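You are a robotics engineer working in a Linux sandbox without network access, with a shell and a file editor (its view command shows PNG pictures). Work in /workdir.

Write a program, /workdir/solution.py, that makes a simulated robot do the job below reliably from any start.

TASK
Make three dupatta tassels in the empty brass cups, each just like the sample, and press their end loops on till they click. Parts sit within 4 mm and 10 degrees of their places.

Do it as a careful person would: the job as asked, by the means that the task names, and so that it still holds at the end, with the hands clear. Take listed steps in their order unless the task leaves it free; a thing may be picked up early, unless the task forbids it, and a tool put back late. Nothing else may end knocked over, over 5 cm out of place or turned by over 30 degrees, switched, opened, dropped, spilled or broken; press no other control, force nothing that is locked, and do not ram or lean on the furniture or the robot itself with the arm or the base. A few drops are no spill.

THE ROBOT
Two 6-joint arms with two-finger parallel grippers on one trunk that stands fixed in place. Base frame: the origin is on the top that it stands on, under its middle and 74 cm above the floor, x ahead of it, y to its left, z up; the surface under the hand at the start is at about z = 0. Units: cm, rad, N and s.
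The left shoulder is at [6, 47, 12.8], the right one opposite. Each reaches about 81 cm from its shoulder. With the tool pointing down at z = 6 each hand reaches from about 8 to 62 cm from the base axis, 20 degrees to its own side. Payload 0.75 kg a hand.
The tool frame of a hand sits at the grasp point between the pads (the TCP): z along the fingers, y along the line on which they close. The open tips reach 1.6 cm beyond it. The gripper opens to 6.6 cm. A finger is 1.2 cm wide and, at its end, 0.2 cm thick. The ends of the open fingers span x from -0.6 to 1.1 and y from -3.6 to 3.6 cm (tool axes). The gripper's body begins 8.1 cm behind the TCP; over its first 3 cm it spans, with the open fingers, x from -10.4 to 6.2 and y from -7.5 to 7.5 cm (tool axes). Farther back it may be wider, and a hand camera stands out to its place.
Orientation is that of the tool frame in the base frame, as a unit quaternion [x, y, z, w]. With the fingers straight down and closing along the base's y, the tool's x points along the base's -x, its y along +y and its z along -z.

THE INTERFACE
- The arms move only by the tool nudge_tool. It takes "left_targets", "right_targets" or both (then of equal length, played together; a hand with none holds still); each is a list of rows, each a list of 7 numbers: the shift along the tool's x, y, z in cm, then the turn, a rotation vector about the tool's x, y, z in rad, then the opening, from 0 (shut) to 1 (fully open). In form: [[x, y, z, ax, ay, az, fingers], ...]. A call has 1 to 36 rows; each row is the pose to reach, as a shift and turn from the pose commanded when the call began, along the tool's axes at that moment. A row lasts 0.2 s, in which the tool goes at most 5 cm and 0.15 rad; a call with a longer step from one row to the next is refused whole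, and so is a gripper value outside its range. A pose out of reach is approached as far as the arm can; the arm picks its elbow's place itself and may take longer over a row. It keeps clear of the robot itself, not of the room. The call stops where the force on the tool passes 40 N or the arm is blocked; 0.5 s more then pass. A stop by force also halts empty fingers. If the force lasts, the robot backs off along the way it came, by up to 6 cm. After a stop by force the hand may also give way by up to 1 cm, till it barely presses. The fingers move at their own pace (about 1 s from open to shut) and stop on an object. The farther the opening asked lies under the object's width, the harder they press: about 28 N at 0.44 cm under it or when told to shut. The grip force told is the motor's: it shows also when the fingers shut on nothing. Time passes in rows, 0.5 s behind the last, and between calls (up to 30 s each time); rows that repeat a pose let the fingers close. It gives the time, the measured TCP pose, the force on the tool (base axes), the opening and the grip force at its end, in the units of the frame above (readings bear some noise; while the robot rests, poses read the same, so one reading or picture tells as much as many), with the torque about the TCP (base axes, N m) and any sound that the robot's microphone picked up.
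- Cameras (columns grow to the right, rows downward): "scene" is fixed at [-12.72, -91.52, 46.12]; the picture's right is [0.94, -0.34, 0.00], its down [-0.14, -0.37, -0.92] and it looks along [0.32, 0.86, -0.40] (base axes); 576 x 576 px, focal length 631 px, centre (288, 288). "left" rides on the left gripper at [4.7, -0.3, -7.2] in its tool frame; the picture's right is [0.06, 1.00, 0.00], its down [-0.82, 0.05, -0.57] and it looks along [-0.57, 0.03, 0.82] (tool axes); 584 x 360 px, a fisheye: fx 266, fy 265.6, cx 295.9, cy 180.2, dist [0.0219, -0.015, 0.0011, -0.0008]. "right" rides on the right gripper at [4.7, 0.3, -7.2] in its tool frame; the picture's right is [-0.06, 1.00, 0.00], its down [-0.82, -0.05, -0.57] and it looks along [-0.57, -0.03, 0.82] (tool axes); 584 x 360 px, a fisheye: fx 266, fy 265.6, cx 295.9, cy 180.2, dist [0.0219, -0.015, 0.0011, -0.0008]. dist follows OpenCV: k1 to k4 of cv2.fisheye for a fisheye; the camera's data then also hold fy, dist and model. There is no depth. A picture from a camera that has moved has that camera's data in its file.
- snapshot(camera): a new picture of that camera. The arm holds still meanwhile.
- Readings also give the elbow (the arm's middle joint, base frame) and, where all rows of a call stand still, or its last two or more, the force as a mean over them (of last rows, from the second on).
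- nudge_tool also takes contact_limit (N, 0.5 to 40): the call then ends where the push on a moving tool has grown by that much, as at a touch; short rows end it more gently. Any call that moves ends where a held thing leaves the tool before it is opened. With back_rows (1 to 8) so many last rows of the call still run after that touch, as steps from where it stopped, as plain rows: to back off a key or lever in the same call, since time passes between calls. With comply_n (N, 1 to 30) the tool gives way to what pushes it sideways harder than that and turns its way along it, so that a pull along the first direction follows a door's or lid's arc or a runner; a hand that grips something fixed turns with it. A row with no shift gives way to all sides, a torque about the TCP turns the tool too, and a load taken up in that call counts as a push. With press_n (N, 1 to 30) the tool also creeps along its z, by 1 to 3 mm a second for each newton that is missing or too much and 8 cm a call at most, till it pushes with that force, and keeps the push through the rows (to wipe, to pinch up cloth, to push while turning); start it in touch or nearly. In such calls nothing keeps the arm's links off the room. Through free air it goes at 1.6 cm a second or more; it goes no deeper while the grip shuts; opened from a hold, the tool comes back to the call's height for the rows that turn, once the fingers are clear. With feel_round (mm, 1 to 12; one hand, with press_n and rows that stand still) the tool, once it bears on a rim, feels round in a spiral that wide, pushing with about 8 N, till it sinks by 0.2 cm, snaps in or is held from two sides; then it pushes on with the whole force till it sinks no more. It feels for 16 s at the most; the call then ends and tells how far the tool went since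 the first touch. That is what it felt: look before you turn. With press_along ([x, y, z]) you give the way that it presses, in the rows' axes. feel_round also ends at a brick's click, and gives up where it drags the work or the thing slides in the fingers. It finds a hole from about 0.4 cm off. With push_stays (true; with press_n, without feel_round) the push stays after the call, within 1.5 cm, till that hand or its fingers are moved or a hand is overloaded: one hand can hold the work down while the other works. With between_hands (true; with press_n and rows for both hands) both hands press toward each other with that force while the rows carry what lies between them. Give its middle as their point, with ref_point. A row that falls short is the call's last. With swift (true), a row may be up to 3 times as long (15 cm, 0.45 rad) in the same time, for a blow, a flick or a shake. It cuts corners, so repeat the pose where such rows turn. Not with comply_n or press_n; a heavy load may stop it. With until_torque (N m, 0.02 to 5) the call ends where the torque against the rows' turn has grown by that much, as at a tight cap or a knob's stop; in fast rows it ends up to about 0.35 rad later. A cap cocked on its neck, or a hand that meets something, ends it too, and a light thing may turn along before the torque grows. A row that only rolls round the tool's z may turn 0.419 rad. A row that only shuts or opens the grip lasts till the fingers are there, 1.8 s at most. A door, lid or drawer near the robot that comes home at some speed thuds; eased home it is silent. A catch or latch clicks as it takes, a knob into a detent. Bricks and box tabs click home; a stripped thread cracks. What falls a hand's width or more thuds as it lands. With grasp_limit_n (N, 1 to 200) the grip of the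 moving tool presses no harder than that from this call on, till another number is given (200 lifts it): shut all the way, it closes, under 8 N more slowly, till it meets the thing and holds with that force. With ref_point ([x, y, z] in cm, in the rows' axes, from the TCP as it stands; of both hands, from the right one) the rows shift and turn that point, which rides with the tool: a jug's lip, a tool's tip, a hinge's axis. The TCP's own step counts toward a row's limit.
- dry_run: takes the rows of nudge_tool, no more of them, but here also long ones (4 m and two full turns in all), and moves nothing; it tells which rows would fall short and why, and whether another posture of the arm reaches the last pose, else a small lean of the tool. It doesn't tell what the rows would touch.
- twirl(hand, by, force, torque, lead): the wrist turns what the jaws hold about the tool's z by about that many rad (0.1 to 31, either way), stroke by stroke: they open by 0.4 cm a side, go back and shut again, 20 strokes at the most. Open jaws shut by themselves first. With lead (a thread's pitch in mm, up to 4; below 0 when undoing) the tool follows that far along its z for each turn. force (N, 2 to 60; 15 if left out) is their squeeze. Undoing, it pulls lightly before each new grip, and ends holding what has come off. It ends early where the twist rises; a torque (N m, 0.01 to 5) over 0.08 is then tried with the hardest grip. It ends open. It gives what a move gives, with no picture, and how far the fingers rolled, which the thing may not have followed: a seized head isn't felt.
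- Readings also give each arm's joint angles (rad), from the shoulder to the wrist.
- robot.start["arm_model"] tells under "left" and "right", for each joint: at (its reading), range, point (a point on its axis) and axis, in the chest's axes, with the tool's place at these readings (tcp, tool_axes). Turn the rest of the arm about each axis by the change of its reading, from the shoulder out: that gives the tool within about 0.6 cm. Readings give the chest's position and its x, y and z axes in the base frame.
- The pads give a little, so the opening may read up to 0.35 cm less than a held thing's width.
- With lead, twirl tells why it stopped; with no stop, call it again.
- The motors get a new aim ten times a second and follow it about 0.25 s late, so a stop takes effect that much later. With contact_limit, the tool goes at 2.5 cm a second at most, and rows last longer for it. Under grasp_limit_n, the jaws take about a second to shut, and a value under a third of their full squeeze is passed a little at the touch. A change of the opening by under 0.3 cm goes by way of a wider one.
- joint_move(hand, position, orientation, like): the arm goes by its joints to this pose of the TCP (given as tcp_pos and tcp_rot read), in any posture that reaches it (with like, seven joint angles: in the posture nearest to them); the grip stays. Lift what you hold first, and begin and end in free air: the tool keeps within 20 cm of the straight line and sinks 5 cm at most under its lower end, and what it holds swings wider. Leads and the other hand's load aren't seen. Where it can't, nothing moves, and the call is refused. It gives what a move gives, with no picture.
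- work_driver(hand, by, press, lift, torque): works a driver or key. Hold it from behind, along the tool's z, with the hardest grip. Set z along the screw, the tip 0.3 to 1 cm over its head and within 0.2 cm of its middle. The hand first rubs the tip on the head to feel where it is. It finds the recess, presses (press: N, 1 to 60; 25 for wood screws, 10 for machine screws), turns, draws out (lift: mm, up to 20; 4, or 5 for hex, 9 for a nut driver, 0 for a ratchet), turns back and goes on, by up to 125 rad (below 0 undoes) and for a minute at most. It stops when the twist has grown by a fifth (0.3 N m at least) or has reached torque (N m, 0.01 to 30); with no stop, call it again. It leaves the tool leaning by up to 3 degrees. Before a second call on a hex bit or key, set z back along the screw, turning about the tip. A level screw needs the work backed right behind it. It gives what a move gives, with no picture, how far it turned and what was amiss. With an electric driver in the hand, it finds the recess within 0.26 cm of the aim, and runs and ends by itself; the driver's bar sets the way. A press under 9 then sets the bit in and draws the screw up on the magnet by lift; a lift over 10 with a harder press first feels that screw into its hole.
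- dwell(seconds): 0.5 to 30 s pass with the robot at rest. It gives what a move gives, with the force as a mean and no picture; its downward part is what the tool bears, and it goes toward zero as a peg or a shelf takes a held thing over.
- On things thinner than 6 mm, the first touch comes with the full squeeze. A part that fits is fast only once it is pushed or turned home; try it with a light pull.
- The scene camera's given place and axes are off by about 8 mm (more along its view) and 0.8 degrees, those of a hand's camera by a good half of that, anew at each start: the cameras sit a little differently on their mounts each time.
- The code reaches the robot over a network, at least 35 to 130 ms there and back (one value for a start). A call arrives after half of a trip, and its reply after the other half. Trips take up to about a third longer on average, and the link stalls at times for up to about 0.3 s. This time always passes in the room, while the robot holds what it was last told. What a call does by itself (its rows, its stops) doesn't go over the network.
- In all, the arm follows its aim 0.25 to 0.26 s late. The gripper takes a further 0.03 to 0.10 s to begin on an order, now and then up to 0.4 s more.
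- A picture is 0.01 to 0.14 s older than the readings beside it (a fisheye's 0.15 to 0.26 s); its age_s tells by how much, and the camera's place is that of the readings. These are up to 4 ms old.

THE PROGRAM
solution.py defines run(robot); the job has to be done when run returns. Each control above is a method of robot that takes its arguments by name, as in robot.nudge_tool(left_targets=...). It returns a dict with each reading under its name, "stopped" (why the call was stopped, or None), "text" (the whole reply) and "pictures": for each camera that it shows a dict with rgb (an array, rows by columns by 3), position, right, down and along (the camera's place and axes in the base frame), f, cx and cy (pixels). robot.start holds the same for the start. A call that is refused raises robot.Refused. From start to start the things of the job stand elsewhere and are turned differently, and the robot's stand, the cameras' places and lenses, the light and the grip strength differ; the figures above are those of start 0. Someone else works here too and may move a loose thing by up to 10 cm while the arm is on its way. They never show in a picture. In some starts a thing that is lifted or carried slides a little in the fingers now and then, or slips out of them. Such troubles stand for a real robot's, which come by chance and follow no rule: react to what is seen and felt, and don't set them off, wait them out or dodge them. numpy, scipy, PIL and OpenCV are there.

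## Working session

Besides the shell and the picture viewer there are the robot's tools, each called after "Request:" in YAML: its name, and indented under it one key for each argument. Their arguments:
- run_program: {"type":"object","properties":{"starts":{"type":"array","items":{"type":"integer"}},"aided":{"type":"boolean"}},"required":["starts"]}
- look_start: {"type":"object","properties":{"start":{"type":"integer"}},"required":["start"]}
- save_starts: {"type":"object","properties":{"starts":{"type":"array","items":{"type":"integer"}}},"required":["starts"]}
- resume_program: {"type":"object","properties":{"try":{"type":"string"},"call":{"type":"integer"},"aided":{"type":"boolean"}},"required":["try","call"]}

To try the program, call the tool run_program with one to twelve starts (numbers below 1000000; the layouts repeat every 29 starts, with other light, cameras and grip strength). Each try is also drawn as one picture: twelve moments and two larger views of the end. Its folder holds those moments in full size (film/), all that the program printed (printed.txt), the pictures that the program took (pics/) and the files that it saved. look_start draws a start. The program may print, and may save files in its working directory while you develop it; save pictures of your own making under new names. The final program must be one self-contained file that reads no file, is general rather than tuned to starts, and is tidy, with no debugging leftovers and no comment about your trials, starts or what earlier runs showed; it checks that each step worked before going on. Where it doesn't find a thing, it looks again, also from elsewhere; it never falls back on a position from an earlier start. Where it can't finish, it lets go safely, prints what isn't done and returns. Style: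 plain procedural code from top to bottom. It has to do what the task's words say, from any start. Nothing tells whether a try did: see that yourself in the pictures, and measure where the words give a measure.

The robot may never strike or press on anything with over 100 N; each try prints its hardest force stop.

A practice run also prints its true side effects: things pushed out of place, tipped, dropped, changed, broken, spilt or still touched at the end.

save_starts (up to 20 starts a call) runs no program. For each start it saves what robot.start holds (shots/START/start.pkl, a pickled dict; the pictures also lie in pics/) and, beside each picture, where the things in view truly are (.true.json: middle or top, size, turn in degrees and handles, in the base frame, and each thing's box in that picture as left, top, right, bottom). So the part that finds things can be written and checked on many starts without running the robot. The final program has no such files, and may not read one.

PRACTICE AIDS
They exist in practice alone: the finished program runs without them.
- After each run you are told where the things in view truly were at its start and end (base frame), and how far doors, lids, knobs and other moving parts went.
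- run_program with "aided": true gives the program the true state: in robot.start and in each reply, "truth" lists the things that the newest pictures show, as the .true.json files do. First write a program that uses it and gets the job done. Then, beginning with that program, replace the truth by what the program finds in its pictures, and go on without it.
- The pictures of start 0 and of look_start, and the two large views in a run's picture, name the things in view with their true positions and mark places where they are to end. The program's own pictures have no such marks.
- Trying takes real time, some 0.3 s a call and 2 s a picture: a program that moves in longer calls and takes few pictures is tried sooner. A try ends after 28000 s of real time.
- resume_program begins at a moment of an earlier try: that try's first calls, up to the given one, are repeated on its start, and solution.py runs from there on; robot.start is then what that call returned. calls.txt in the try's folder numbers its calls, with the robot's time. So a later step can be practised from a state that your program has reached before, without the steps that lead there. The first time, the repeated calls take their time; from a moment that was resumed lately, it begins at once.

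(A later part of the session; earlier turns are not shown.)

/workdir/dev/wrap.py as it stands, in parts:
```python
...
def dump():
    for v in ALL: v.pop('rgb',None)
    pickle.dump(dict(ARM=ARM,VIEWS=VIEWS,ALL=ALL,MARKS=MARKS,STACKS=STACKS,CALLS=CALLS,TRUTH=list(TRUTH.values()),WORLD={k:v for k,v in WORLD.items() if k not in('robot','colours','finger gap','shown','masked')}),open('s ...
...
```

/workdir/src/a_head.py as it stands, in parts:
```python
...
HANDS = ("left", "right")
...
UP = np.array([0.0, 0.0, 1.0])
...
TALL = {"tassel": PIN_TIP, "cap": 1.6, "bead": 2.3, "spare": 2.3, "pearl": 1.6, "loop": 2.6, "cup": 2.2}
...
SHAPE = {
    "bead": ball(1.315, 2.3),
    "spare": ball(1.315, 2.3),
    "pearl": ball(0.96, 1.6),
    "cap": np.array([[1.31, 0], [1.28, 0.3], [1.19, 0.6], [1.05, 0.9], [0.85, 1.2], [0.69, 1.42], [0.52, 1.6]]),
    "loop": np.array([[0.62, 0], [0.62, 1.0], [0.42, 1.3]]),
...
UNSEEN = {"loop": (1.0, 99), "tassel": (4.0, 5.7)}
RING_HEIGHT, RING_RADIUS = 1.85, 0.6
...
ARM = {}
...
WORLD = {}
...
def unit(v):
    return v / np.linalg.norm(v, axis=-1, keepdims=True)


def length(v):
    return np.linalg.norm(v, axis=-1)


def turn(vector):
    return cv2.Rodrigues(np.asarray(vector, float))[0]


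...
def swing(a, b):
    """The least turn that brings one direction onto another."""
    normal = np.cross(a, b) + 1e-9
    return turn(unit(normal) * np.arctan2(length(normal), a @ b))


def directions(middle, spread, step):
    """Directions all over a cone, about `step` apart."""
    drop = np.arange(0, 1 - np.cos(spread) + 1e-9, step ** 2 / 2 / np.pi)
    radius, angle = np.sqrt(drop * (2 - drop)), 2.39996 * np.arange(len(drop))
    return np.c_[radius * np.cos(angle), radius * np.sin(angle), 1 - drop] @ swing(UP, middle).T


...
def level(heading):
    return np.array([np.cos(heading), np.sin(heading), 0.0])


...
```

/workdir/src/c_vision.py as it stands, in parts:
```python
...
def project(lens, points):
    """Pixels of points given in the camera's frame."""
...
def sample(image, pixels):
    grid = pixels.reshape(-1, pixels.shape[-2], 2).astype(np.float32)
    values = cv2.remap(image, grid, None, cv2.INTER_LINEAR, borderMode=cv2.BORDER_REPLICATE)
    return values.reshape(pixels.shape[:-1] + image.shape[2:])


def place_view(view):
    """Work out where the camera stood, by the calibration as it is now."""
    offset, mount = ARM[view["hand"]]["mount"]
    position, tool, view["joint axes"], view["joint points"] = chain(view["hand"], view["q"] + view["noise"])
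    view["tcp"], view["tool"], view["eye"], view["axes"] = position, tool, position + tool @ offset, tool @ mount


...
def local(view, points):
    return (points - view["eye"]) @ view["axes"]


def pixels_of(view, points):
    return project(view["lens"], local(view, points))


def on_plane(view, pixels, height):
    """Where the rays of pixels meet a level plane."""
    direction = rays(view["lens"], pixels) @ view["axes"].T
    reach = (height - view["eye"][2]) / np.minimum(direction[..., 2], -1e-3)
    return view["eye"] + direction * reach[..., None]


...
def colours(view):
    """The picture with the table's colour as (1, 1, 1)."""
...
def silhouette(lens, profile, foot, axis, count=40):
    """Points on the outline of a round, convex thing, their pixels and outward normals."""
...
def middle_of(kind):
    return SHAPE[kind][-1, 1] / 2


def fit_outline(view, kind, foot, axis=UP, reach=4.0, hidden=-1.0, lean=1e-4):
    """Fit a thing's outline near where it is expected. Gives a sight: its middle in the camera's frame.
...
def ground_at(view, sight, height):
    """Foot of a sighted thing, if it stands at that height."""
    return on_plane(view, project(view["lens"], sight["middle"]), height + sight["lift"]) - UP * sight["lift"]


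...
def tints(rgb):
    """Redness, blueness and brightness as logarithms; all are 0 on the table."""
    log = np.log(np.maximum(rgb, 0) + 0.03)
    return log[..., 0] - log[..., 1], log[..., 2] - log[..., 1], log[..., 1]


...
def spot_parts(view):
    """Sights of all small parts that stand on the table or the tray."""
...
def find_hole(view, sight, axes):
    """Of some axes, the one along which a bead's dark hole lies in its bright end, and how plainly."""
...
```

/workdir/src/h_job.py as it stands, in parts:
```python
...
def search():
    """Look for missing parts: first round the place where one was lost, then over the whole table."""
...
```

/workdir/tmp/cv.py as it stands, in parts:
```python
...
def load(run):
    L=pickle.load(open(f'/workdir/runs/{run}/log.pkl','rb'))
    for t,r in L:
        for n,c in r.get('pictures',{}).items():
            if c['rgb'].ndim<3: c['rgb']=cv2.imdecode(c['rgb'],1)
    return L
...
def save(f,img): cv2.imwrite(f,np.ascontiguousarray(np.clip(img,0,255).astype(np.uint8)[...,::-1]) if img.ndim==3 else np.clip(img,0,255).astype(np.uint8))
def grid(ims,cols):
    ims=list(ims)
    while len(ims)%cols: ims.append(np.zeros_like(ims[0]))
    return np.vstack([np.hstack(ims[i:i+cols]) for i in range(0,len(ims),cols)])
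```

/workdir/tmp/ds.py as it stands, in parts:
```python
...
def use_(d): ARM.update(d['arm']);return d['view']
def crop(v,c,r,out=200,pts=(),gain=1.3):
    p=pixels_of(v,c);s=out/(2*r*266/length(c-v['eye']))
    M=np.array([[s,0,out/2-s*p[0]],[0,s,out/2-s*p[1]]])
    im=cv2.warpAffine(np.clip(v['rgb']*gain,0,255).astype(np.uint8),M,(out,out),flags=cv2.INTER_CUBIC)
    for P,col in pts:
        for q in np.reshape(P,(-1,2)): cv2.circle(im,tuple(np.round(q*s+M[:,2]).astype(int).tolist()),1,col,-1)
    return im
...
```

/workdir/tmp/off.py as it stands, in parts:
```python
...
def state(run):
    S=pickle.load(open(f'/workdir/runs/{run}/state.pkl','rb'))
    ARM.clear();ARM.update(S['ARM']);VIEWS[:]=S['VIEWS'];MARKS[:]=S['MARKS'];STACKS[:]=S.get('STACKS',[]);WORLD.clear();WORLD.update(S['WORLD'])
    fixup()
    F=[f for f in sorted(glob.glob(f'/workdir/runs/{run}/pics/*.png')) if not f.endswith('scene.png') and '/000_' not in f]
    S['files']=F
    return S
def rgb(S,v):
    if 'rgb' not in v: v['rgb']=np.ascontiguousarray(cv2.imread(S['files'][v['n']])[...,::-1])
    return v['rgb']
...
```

```bash
cd /workdir; for s in 0 4 7 11 22; do echo == $s; grep -E "DROP|TROUBLE|Traceback|Error|views|TURNED|NOT SEEN|END" runs/016_start$s/out.txt | cut -c1-200 | paste -sd' ' | sed 's/DROP/\nDROP/g'; done
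```

```text
== 0

DROP tassel at [21. 15.  0.] 6.1 dir [-0.26 -0.97  0.  ] -> (array([0.46, 3.05, 6.4 ]), 0, -92.0) views 5 
DROP loop at [18. -9.  0.] 5.8 dir [-0.59  0.81  0.  ] -> (array([ 1.86, -2.75,  1.3 ]), 0, 104.0) views 6 
DROP cap at [15.  0.  0.] 9.8 dir [ 0.79 -0.61  0.  ] -> (array([-1.84,  1.65,  0.8 ]), 0, -87.0) views 3 
DROP bead at [15. -6.  0.] 6.6 dir [ 0.97 -0.22  0.  ] -> (array([-3.14,  0.65,  1.2 ]), 0, 166.0) views 4 
DROP pearl at [18.  6.  0.] 5.5 dir [-0.11  0.99  0.  ] -> (array([ 0.26, -3.45,  0.8 ]), 0, 23.0) views 6 TROUBLE a loop's ring stands otherwise than it seemed 
DROP cap at [ 39. -12.   0.] 7.1 dir [-0.48 -0.88  0.  ] -> (array([-0.14,  4.05,  0.8 ]), 0, 140.0) views 4 
DROP bead at [ 48. -12.   0.] 9.0 dir [-0.2   0.98  0.  ] -> (array([ 0.76, -2.85,  1.2 ]), 0, -76.0) views 3 
DROP pearl at [ 12. -12.   0.] 7.5 dir [-0.38 -0.92  0.  ] -> (array([-1.04,  3.65,  0.8 ]), 180, 58.0) views 5 END t 599.4 calls 323 pics 129 cpu 80
== 4

DROP tassel at [18.  9.  0.] 9.7 dir [-0.07 -1.    0.  ] -> (array([3.64, 9.48, 1.  ]), 94, -20.0) views 4 
DROP loop at [ 18. -12.   0.] 9.4 dir [0.99 0.12 0.  ] -> (array([-5.06,  0.48,  0.6 ]), 101, -89.0) views 6 
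DROP cap at [ 48. -12.   0.] 10.1 dir [ 0.92 -0.38  0.  ] -> (array([-1.86,  1.18,  0.8 ]), 0, -49.0) views 4 
DROP bead at [15.  6.  0.] 14.8 dir [-0.97  0.25  0.  ] -> (array([ 1.44, -5.92,  1.3 ]), 102, 147.0) views 4 
DROP pearl at [15.  6.  0.] 14.1 dir [1.   0.01 0.  ] -> (array([-1.66, -0.12,  0.9 ]), 101, -98.0) views 5 
DROP loop at [21.  3.  0.] 12.6 dir [0.98 0.21 0.  ] -> (array([-3.16, -0.62,  1.3 ]), 0, 88.0) views 6 
DROP cap at [36. -3.  0.] 13.1 dir [-1.   -0.04  0.  ] -> (array([ 3.74, -6.92,  0.8 ]), 180, -126.0) views 4 
DROP bead at [36. -3.  0.] 11.1 dir [-0.78  0.63  0.  ] -> (array([ 3.04, -4.52,  1.3 ]), 50, -162.0) views 4 
DROP pearl at [18. -9.  0.] 15.8 dir [0.73 0.68 0.  ] -> (array([-2.16, -1.92,  0.8 ]), 0, -53.0) views 6 END t 574.7 calls 291 pics 111 cpu 69
== 7

DROP tassel at [18.  9.  0.] 9.7 dir [0.99 0.12 0.  ] -> (array([-8.94, -6.07,  1.  ]), 94, -35.0) views 1 
DROP loop at [ 15. -12.   0.] 5.7 dir [0.48 0.88 0.  ] -> (array([-1.34, -2.67,  1.3 ]), 0, 128.0) views 6 
DROP cap at [ 21. -15.   0.] 12.4 dir [0.83 0.56 0.  ] -> (array([ 5.76, -0.07,  0.9 ]), 126, 12.0) views 6 
DROP bead at [24.  9.  0.] 12.4 dir [0.94 0.35 0.  ] -> None 
DROP pearl at [24.  3.  0.] 7.0 dir [0.61 0.79 0.  ] -> None 
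DROP loop at [18. 18.  0.] 12.0 dir [ 0.26 -0.96  0.  ] -> None 
DROP cap at [24. -9.  0.] 15.2 dir [-0.78  0.62  0.  ] -> None 
DROP bead at [24. -6.  0.] 11.9 dir [-0.9   0.44  0.  ] -> None 
DROP pearl at [21.  0.  0.] 11.8 dir [ 0.93 -0.36  0.  ] -> (array([-21.94,   2.13,   0.9 ]), 128, -98.0) views 0 END t 487.0 calls 281 pics 101 cpu 50
== 11

DROP tassel at [24.  3.  0.] 11.7 dir [ 0.25 -0.97  0.  ] -> (array([-7.85, -2.03,  1.  ]), 94, -45.0) views 5 
DROP loop at [ 18. -12.   0.] 6.0 dir [-0.29 -0.96  0.  ] -> (array([0.55, 2.17, 1.3 ]), 0, 112.0) views 6 
DROP cap at [27. -3.  0.] 9.7 dir [0.71 0.71 0.  ] -> (array([-2.35, -2.33,  0.8 ]), 0, -168.0) views 6 
DROP bead at [ 18. -18.   0.] 15.5 dir [ 0.02 -1.    0.  ] -> (array([0.15, 3.47, 1.2 ]), 0, -158.0) views 6 
DROP pearl at [27.  0.  0.] 12.4 dir [0.79 0.62 0.  ] -> (array([-10.05,  -0.23,   0.9 ]), 79, -58.0) views 4 
DROP loop at [30.  0.  0.] 7.3 dir [ 0.95 -0.3   0.  ] -> (array([-2.65,  0.77,  1.3 ]), 0, -75.0) views 4 TROUBLE a cap is not where it was 
DROP bead at [ 27. -12.   0.] 7.4 dir [0.27 0.96 0.  ] -> (array([-1.05, -3.33,  1.2 ]), 0, -62.0) views 6 
DROP pearl at [ 12. -21.   0.] 15.5 dir [-0.73  0.69  0.  ] -> (array([ 1.25, -1.43,  0.8 ]), 0, -64.0) views 6 END t 661.1 calls 331 pics 134 cpu 78
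== 22

DROP tassel at [24.  6.  0.] 13.7 dir [-0.83 -0.56  0.  ] -> (array([1.55, 1.19, 6.4 ]), 0, -141.0) views 6 
DROP loop at [ 15. -12.   0.] 8.3 dir [ 0.59 -0.8   0.  ] -> (array([-13.45,   9.39,   0.7 ]), 85, -36.0) views 0 
DROP cap at [18. -3.  0.] 8.2 dir [0.99 0.15 0.  ] -> (array([-2.25,  3.49,  0.9 ]), 126, -59.0) views 3 
DROP bead at [ 15. -12.   0.] 10.8 dir [0.94 0.33 0.  ] -> (array([-10.65,   8.99,   1.3 ]), 130, -69.0) views 0 
DROP pearl at [ 12. -12.   0.] 15.0 dir [-0.86 -0.51  0.  ] -> (array([11.25, -5.51,  1.2 ]), 0, 36.0) views 6 TURNED loop 35 | T-e [-0.24 -0.79  0.37] tilt 0 call 175 pic 67 
DROP loop at [ 12. -12.   0.] 12.2 dir [-0.2   0.98  0.  ] -> (array([ 0.55, -3.41,  0.7 ]), 85, 66.0) views 6 
DROP cap at [12. -9.  0.] 10.2 dir [ 0.77 -0.63  0.  ] -> (array([-3.25,  1.79,  0.8 ]), 0, -7.0) views 4 
DROP bead at [18. 21.  0.] 9.8 dir [-0.84  0.54  0.  ] -> (array([ 2.05, -1.31,  1.2 ]), 0, -134.0) views 6 
DROP pearl at [12.  6.  0.] 10.0 dir [-0.6  0.8  0. ] -> (array([ 1.85, -2.41,  0.8 ]), 0, -45.0) views 3 END t 511.8 calls 266 pics 102 cpu 68
```

```bash
cd /workdir; grep -h -E "^  ring" runs/016*/out.txt | sed -E "s/\{'name.*'yaw': ([-0-9.]+).*/yaw \1/" | cut -c1-100; grep -B14 -A3 "TURNED loop" runs/016_start22/out.txt | cut -c1-170; grep -B5 "ring stands" runs/016_start0/out.txt | cut -c1-170; grep -h "^  load" runs/016*/out.txt | wc -l; cd tmp; rm -f a.png; python3 - <<'E'
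from off import *
S=state('016_start22');a=[rgb(S,S['ALL'][n]) for n in (64,66)]
import re
n=int(re.search(r'ring stands.*pic (\d+)',open('/workdir/runs/016_start0/out.txt').read()).group(1))
S=state('016_start0');a+=[rgb(S,S['ALL'][k]) for k in (n-2,n-1)]
save('/workdir/tmp/a.png',grid(a,2))
E
```

```text
  ring [-53.77 -49.55] yaw 129.0
  ring [-147.92  107.9 ] yaw -71.0
  ring [-122.47 -121.36] yaw 57.0
  ring [-119.94 -119.31] yaw -122.0
  ring [-67.39 -64.62] yaw -70.0
  ring [-92.14 -92.63] yaw 86.0
  ring [-160.08 -159.64] yaw -160.0
  ring [163.86 164.67] yaw -12.0
  ring [-107.44 -105.38] yaw 76.0
  ring [151.85 156.79] None
views 6
travel right 34 2.2 3
   sight loop (1.0, 0.7, 0.009, array([ 0.16, -0.64, -0.67], dtype=float32))
  located [-0.05 -0.01 -0.01] | T-e [-0.04 -0.06  0.  ] tilt 0
   sight loop (0.95, 0.74, 0.022, array([ 0.16, -0.72, -0.68], dtype=float32))
  located [0.04 0.03 0.  ] | T-e [-0.08 -0.09 -0.  ] tilt 0
  ring [-92.14 -92.63] {'name': 'end loop', 'centre': [10.0, -2.9, 1.3], 'size': [1.4, 1.3, 2.6], 'yaw': 86.0, 'tilt': 0, 'foot_top_z': [0.0, 2.6]}
   sink [-0.04  0.09  0.25] 0.09
   sink [-0.04 -0.08 -0.07] 0.0
   sight loop (0.93, 0.71, 0.027, array([ 0.17, -0.75, -0.85], dtype=float32))
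  located [-0.05  0.    0.  ] | T-e [-0.03 -0.09 -0.  ] tilt 0
  gripped 1.18 32.8 off [-0.15 -0.05 -0.08] moved [-0.04 -0.01 -0.07]
  grasp | T-e [-0.08 -0.07  0.07] tilt 0
  load [-0.1   0.24  0.26] lean [-23.27 -11.35  22.9 ] match 0.5 width 1.18 | T-e [-0.11 -0.06  0.13] tilt 0
TURNED loop 35 | T-e [-0.24 -0.79  0.37] tilt 0 call 175 pic 67
travel right 38 2.3 2
SOUND 177 thud
travel right 32 6.8 2
   sight loop (0.6, 1.0, 0.024, array([ 0.09, -0.48, -0.47], dtype=float32))
  located [ 0.34  0.02 -0.01] | T-e [-0.65  0.13 -0.  ] tilt 0
   sight loop (0.86, 0.61, -0.003, array([ 0.03, -0.43, -0.75], dtype=float32))
  located [-0.29 -0.01  0.  ] | T-e [-0.36  0.14 -0.  ] tilt 0
  ring [-147.92  107.9 ] {'name': 'end loop', 'centre': [30.2, -33.0, 1.7], 'size': [1.4, 1.3, 2.6], 'yaw': -71.0, 'tilt': 0, 'foot_top_z': [0.4, 3.0]}
TROUBLE a loop's ring stands otherwise than it seemed
43Traceback (most recent call last):
  File "<stdin>", line 4, in <module>
AttributeError: 'NoneType' object has no attribute 'group'
```

View /workdir/tmp/a.png

```text
The path /workdir/tmp/a.png does not exist. Please provide a valid path.
```

```bash
cd /workdir/tmp; rm -f a.png; python3 - <<'E'
from off import *
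S=state('016_start22');a=[rgb(S,S['ALL'][n]) for n in (65,66)]
S=state('016_start0');n=[k for k,v in enumerate(S['ALL']) if v['tag'] and v['tag'][2]==4][-1]+3;a+=[rgb(S,S['ALL'][k]) for k in (n-2,n-1)];print(n)
save('/workdir/tmp/a.png',grid(a,2))
E
```

```text
74
```

View /workdir/tmp/a.png

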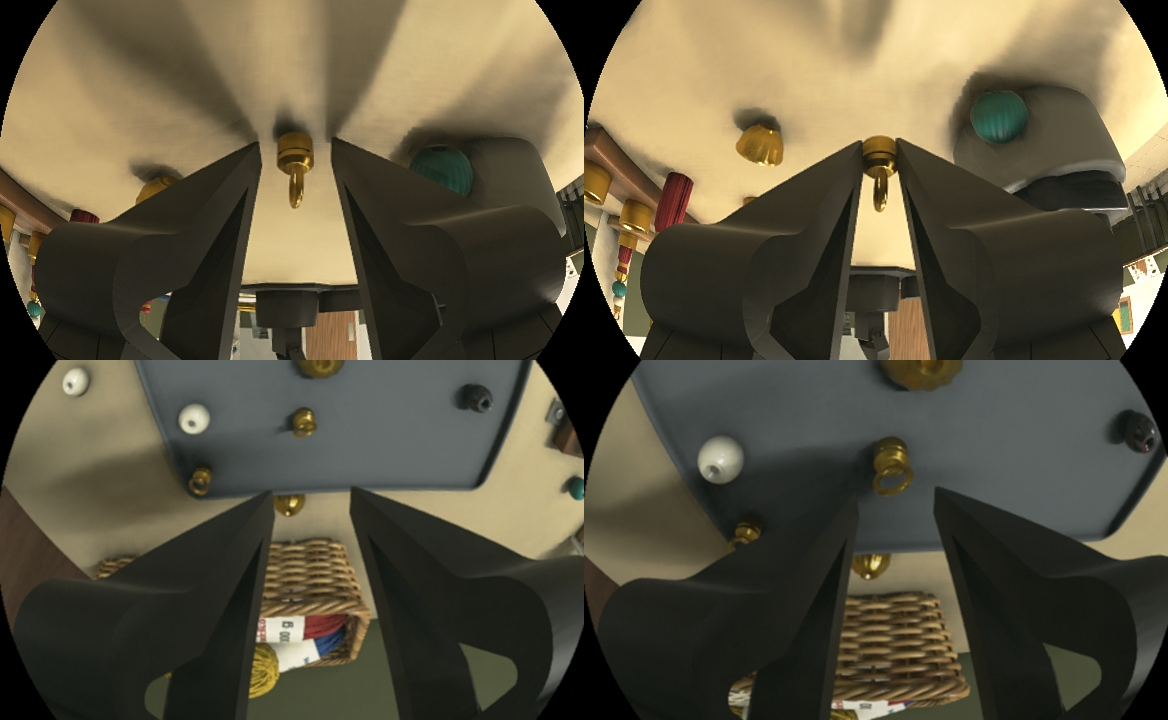

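```bash
cd /workdir/tmp; cat > r3.py <<'E'
from ds import *
D=[]
for s in (0,4,7,11,22):
    S=state(f'016_start{s}')
    for v in S['ALL']:
        if v['tag']:
            kind,t,G=WORLD['drops'][v['tag'][2]]
            if t:
                rgb(S,v);place_view(v)
                D.append(dict(run=s,view=v,kind=kind,centre=np.array(t['centre'])-G,tilt=t['tilt'],yaw=t['yaw'],tag=v['tag'],size=t['size'],arm={h:dict(ARM[h]) for h in HANDS}))
D=[d for d in D if d['tilt']>5 or d['tag'][0]=='over' or d['tag'][2] in(0,1,2,3,4)]
pickle.dump(D,open('ds_drop.pkl','wb'));print(len(D))
ims=[]
for d in D:
    if d['tilt']>5 and d['kind'] in('loop','cap','tassel'):
        v=use_(d);a=np.sin(np.radians(d['tilt']))*level(np.radians(d['yaw']))+np.cos(np.radians(d['tilt']))*UP
        im=crop(v,d['centre'],8 if d['kind']=='tassel' else 2.2,130,[(pixels_of(v,d['centre']+np.linspace(0,1.5,4)[:,None]*a),(255,0,255))]);cv2.putText(im,f"{d['run']} {d['tilt']} {d['yaw']:.0f}",(2,10),0,.35,(0,0,255));ims.append(im)
save('/workdir/tmp/a.png',grid(ims,10))
E
rm -f a.png; python3 r3.py
```

```text
159
```

View /workdir/tmp/a.png

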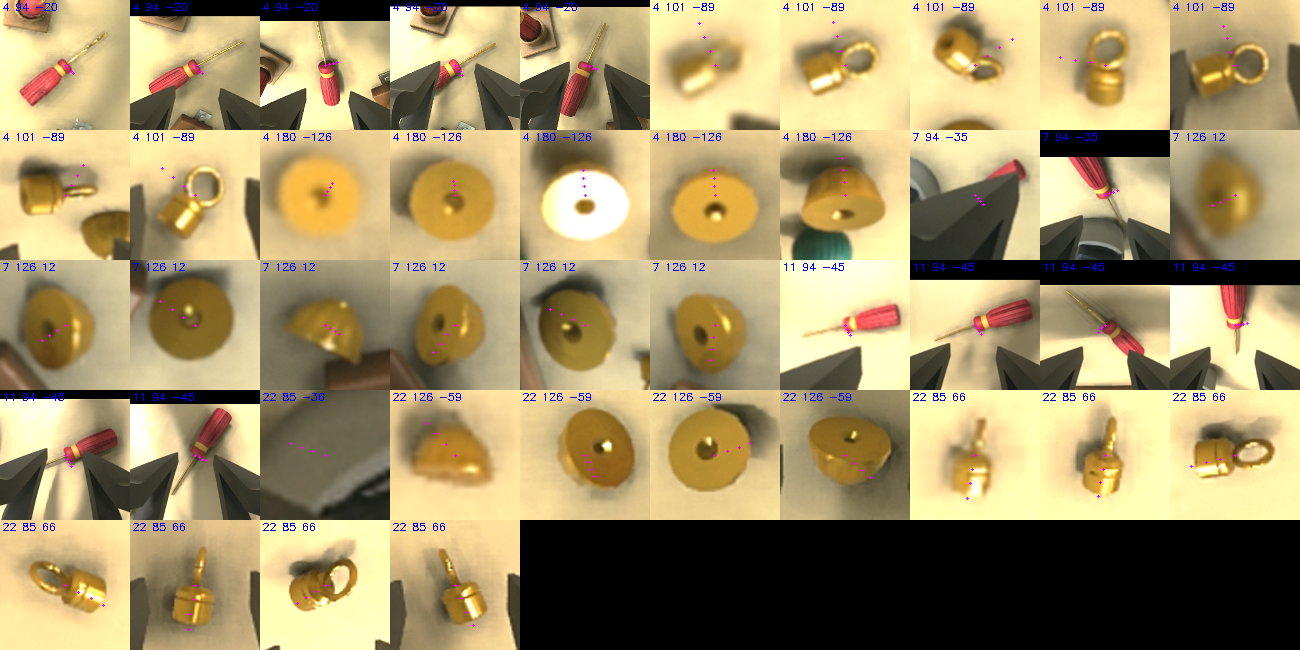

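```bash
cd /workdir/tmp; cat > r4lib.py <<'E'
RESTS = {"tassel": (94,), "cap": (126, 180), "loop": (92,), "bead": (), "pearl": ()}
def resting(kind, axis):
    """How high a part's middle is above the ground when it rests with that axis."""
    radius, height = SHAPE[kind].T
    return (radius * length(axis[:2]) + (middle_of(kind) - height) * axis[2]).max()


def likeness(view):
    """How golden and how red each pixel is, from 0 to 1."""
    red, blue, _ = tints(cv2.GaussianBlur(colours(view), (0, 0), 0.7))
    return np.clip((-blue - 0.1) / 0.25, 0, 1) * (red < 0.45), np.clip((red - 0.2) / 0.3, 0, 1)


def fit_colour(view, maps, kind, middle, axis, reach):
    """How well a brass part or a tassel in a pose covers its colour, if shifted by up to `reach` cm; and its pixel."""
    gold, body = maps[0], maps[kind == "tassel"]
    foot, scale = middle - middle_of(kind) * axis, view["lens"]["f"] / length(middle - view["eye"])
    points, edge, normals = silhouette(view["lens"], SHAPE[kind], local(view, foot), axis @ view["axes"])
    height, skipped = (points - local(view, foot)) @ (axis @ view["axes"]), UNSEEN.get(kind, (99, 99))
    keep = (height < skipped[0] + 0.1) | (height > skipped[1])
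    edge, margin = edge[keep], normals[keep] * (0.8 + 0.06 * scale)
    shifts = np.mgrid[-12:13, -12:13].reshape(2, -1).T[:, None] * scale * reach / 12
    score = (sample(body, edge - margin + shifts) - sample(body, edge + margin + shifts)).mean(1)
    if kind == "tassel":
        pin = pixels_of(view, foot + np.r_[4.6, 4.9, 5.2, 7:12][:, None] * axis)
        score = 0.75 * score + 0.25 * sample(gold, pin + shifts).mean(1)
    if kind == "loop":
        angle, spins = np.linspace(-2, 2, 11)[:, None], swing(UP, axis) @ np.array([level(k * np.pi / 6) for k in range(6)]).T
        rings = [foot + (RING_HEIGHT + RING_RADIUS * np.cos(angle)) * axis + RING_RADIUS * np.sin(angle) * across for across in spins.T]
        rings = [sample(gold, pixels_of(view, ring) + shifts).mean(1) for ring in rings]
        score = 0.65 * score + 0.35 * np.max(rings, 0)
    return score.max(), pixels_of(view, middle) + shifts[score.argmax(), 0]


def fit_rest(views, kind, place, floor, reach):
    """Of the ways a brass part or a tassel can rest near a place, the one that suits the views: score, middle, axis."""
    maps, options = [likeness(view) for view in views], []
    axes = [UP] + [turn(level(heading) * np.radians(tilt)) @ UP for tilt in RESTS[kind]
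                   for heading in np.radians(np.arange(0, 360 if tilt < 180 else 1, 7.5))]
    for axis in axes:
        middle = np.r_[place[:2], floor + resting(kind, axis)]
        fits = [fit_colour(view, image, kind, middle, axis, reach) for view, image in zip(views, maps)]
        options.append((np.mean([score for score, _ in fits]), on_plane(views[-1], fits[-1][1], middle[2]), axis))
    global OPT;OPT=options
    return max(options, key=lambda option: option[0])
E
cat > r4.py <<'E'
from ds import *
exec(open('r4lib.py').read())
D=pickle.load(open('ds_drop.pkl','rb'));ims=[];rng=np.random.default_rng(0)
from itertools import groupby
for key,g in groupby(D,lambda d:(d['run'],d['tag'][2])):
    g=list(g);d=g[0];kind=d['kind']
    if kind in('bead','pearl'): continue
    use_(d);near=[e['view'] for e in g if e['tag'][0]=='near'][:3];far=[e['view'] for e in g if e['tag'][0]=='over'][-1:]
    out=[]
    for views in(far,near):
        if not views: continue
        t=time.process_time();c=d['centre']+.3*level(rng.uniform(0,7))
        sc,m,a=fit_rest(views,kind,c,0,4 if kind=='tassel' else 1)
        sc,m,a=fit_rest(views,kind,m,0,.5)
        other=max([o[0] for o in OPT if o[2]@a<.7])
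        cc=m+a*(TALL[kind]/2-middle_of(kind))
        out.append(f"{len(views)} sc {sc:.2f} other {other:.2f} tilt {np.degrees(np.arccos(a[2])):.0f} az {np.degrees(np.arctan2(a[1],a[0])):.0f} err {(cc-d['centre'])[:2]} {time.process_time()-t:.1f}s")
        if d['tilt']>5:
          for v in views[:2]: ims.append(crop(v,d['centre'],8 if kind=='tassel' else 2.2,130,[(silhouette(v['lens'],SHAPE[kind],local(v,m-a*middle_of(kind)),a@v['axes'])[1],(255,0,255)),(pixels_of(v,m+np.linspace(0,1.5,4)[:,None]*a),(0,0,255))]))
    print(key,kind,d['tilt'],' | '.join(out))
save('/workdir/tmp/a.png',grid(ims,10))
E
rm -f a.png; python3 r4.py
```

```text
(0, 0) tassel 0 1 sc 0.59 other 0.28 tilt 0 az 0 err [ 0.08 -0.15] 0.2s | 3 sc 0.70 other 0.20 tilt 0 az 0 err [-0.2  -0.13] 0.8s
(0, 1) loop 0 1 sc 0.75 other 0.51 tilt 0 az 0 err [-0.01  0.01] 0.5s | 3 sc 0.83 other 0.52 tilt 0 az 0 err [-0.01  0.  ] 1.6s
(0, 2) cap 0 1 sc 0.94 other 0.91 tilt 0 az 0 err [-0.02  0.08] 0.3s | 3 sc 0.99 other 0.71 tilt 0 az 0 err [0.05 0.02] 0.9s
(0, 5) cap 0 1 sc 0.95 other 0.91 tilt 0 az 0 err [-0.    0.05] 0.3s
(4, 0) tassel 94 1 sc 0.64 other 0.41 tilt 94 az 60 err [0.39 0.07] 0.3s | 3 sc 0.43 other 0.22 tilt 94 az 60 err [0.25 0.27] 0.8s
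(4, 1) loop 101 1 sc 0.45 other 0.32 tilt 0 az 0 err [ 0.74 -0.65] 0.5s | 3 sc 0.81 other 0.51 tilt 92 az -173 err [-0.05  0.01] 1.5s
(4, 2) cap 0 1 sc 0.94 other 0.94 tilt 0 az 0 err [ 0.13 -0.13] 0.4s | 3 sc 0.95 other 0.74 tilt 0 az 0 err [ 0.03 -0.13] 0.6s
(4, 5) loop 0 1 sc 0.79 other 0.57 tilt 0 az 0 err [0.05 0.12] 0.4s
(4, 6) cap 180 1 sc 0.89 other 0.80 tilt 180 az -90 err [-0.04 -0.2 ] 0.3s | 3 sc 0.71 other 0.58 tilt 180 az -90 err [ 0.04 -0.09] 1.0s
(7, 0) tassel 94 1 sc 0.36 other 0.19 tilt 94 az -128 err [ 0.1  -0.06] 0.2s | 1 sc 0.58 other 0.16 tilt 94 az -128 err [-0.26 -0.43] 0.2s
(7, 1) loop 0 1 sc 0.75 other 0.50 tilt 0 az 0 err [0.07 0.15] 0.5s | 3 sc 0.87 other 0.52 tilt 0 az 0 err [0.05 0.21] 1.5s
(7, 2) cap 126 1 sc 0.90 other 0.74 tilt 126 az 135 err [-0.02  0.03] 0.3s | 3 sc 0.92 other 0.55 tilt 126 az 128 err [0.02 0.19] 0.7s
(11, 0) tassel 94 1 sc 0.72 other 0.42 tilt 94 az -143 err [-0.1   0.03] 0.2s | 3 sc 0.62 other 0.19 tilt 94 az -143 err [-0.23 -0.04] 0.9s
(11, 1) loop 0 1 sc 0.68 other 0.54 tilt 0 az 0 err [0.13 0.02] 0.4s | 3 sc 0.89 other 0.52 tilt 0 az 0 err [0.04 0.09] 1.6s
(11, 2) cap 0 1 sc 0.97 other 0.97 tilt 0 az 0 err [ 0.17 -0.02] 0.3s | 3 sc 0.93 other 0.71 tilt 0 az 0 err [0.08 0.1 ] 0.9s
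(11, 5) loop 0 1 sc 0.68 other 0.58 tilt 0 az 0 err [ 0.19 -0.  ] 0.6s
(22, 0) tassel 0 1 sc 0.75 other 0.34 tilt 0 az 0 err [ 0.07 -0.08] 0.3s | 3 sc 0.80 other 0.22 tilt 0 az 0 err [-0.16 -0.21] 0.9s
(22, 1) loop 85 1 sc 0.00 other 0.00 tilt 0 az 0 err [ 1.08 -1.95] 0.5s
(22, 2) cap 126 1 sc 0.86 other 0.59 tilt 126 az -120 err [-0.   -0.23] 0.3s | 3 sc 0.94 other 0.64 tilt 126 az -120 err [ 0.05 -0.04] 0.9s
(22, 5) loop 85 1 sc 0.69 other 0.62 tilt 0 az 0 err [0.25 0.53] 0.5s | 3 sc 0.87 other 0.55 tilt 92 az -112 err [-0.02 -0.05] 1.5s
(22, 6) cap 0 1 sc 0.93 other 0.92 tilt 0 az 0 err [0.02 0.04] 0.3s
```

View /workdir/tmp/a.png

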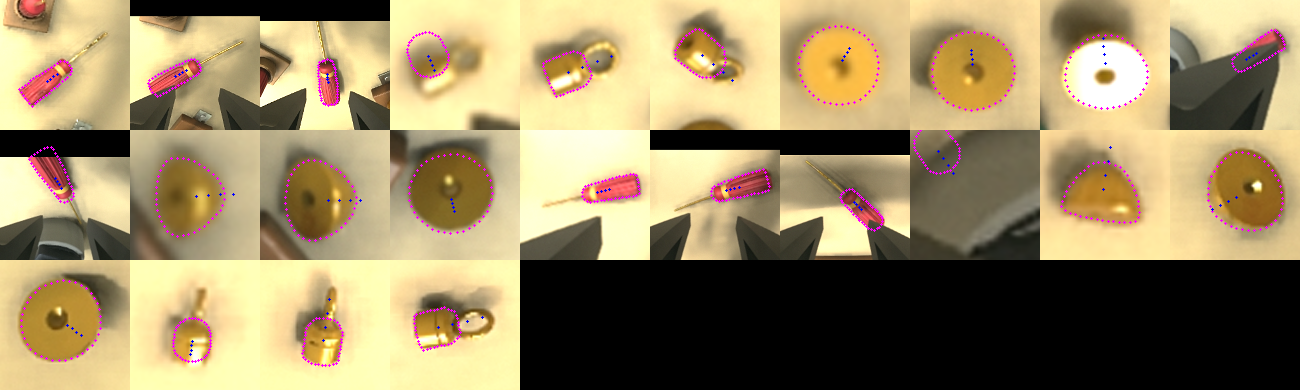

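```bash
cd /workdir/tmp; cat > r5.py <<'E'
from ds import *
exec(open('r4lib.py').read())
D=pickle.load(open('ds_drop.pkl','rb'));ims=[];rng=np.random.default_rng(0)
from itertools import groupby
for key,g in groupby(D,lambda d:(d['run'],d['tag'][2])):
    g=list(g);d=g[0];kind=d['kind']
    if kind not in('bead','pearl'): continue
    use_(d);near=[e['view'] for e in g if e['tag'][0]=='near'];far=[e['view'] for e in g if e['tag'][0]=='over'][-1:]
    out=[]
    for v in far:
        S=[s for s in spot_parts(v) if s['kind']==kind and length((ground_at(v,s,0)-d['centre'])[:2])<1.2];out.append('far '+str([round(s['match'],2) for s in S]))
    for v in near[:4]:
        s=fit_outline(v,kind,d['centre']-UP*middle_of(kind),reach=14)
        if not s: continue
        a,sc=find_hole(v,s,directions(-unit(s['middle']),1.3,.03));A=v['axes']@a;A*=np.sign(A[2])
        out.append(f"m{s['match']:.2f} h{sc:.2f} t{np.degrees(np.arccos(A[2])):.0f} a{np.degrees(np.arctan2(A[1],A[0])):.0f}")
        if 5<d['tilt']<175: ims.append(crop(v,d['centre'],1.8,130,[(s['pixels'],(255,0,255)),(project(v['lens'],s['middle']+a*s['lift']),(255,0,0))]))
    print(key,kind,min(d['tilt'],180-d['tilt']),' | '.join(out))
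save('/workdir/tmp/a.png',grid(ims,8))
E
rm -f a.png; python3 r5.py
```

```text
(0, 3) bead 0 far [np.float64(0.65)] | m0.75 h0.88 t1 a-88 | m0.93 h1.06 t0 a123 | m0.80 h0.51 t2 a130 | m1.00 h0.67 t3 a23
(0, 4) pearl 0 far [np.float64(1.0)] | m1.00 h0.68 t1 a-143 | m0.97 h0.59 t2 a176 | m0.85 h0.85 t3 a118 | m0.88 h1.15 t1 a141
(0, 6) bead 0 far [np.float64(1.0)]
(0, 7) pearl 0 far [] | m0.85 h0.89 t4 a134 | m0.93 h1.14 t0 a85 | m0.82 h0.92 t4 a111 | m0.89 h0.50 t3 a135
(4, 3) bead 78 far [np.float64(1.0)] | m0.93 h-0.05 t80 a57 | m0.80 h-0.00 t54 a83 | m1.00 h0.63 t79 a56 | m0.75 h0.04 t58 a-27
(4, 4) pearl 79 far [np.float64(1.0)] | m1.00 h-0.04 t35 a138 | m1.00 h0.69 t78 a175 | m0.70 h-0.02 t24 a133 | m0.90 h-0.02 t29 a128
(4, 7) bead 50 far [np.float64(1.0)] | m0.85 h0.06 t51 a98 | m0.55 h0.20 t78 a102 | m1.00 h0.33 t49 a96 | m0.68 h0.23 t72 a-64
(4, 8) pearl 0 far [np.float64(0.78)]
(7, 8) pearl 52 far []
(11, 3) bead 0 far [np.float64(0.95)] | m1.00 h0.86 t1 a148 | m1.00 h1.10 t0 a-175 | m1.00 h0.63 t1 a131 | m1.00 h0.49 t5 a93
(11, 4) pearl 79 far [np.float64(0.85)] | m0.65 h-0.01 t16 a167 | m0.95 h-0.01 t4 a-137 | m0.90 h-0.02 t8 a142 | m0.78 h-0.06 t42 a171
(11, 6) bead 0 far [np.float64(0.92)]
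(11, 7) pearl 0 far [np.float64(0.62)]
(22, 3) bead 50 far []
(22, 4) pearl 0 far [np.float64(0.92)] | m1.00 h1.37 t2 a133 | m1.00 h1.44 t1 a101 | m1.00 h0.92 t1 a136 | m1.00 h1.57 t3 a144
(22, 7) bead 0 far [np.float64(1.0)]
(22, 8) pearl 0 far [np.float64(1.0)]
```

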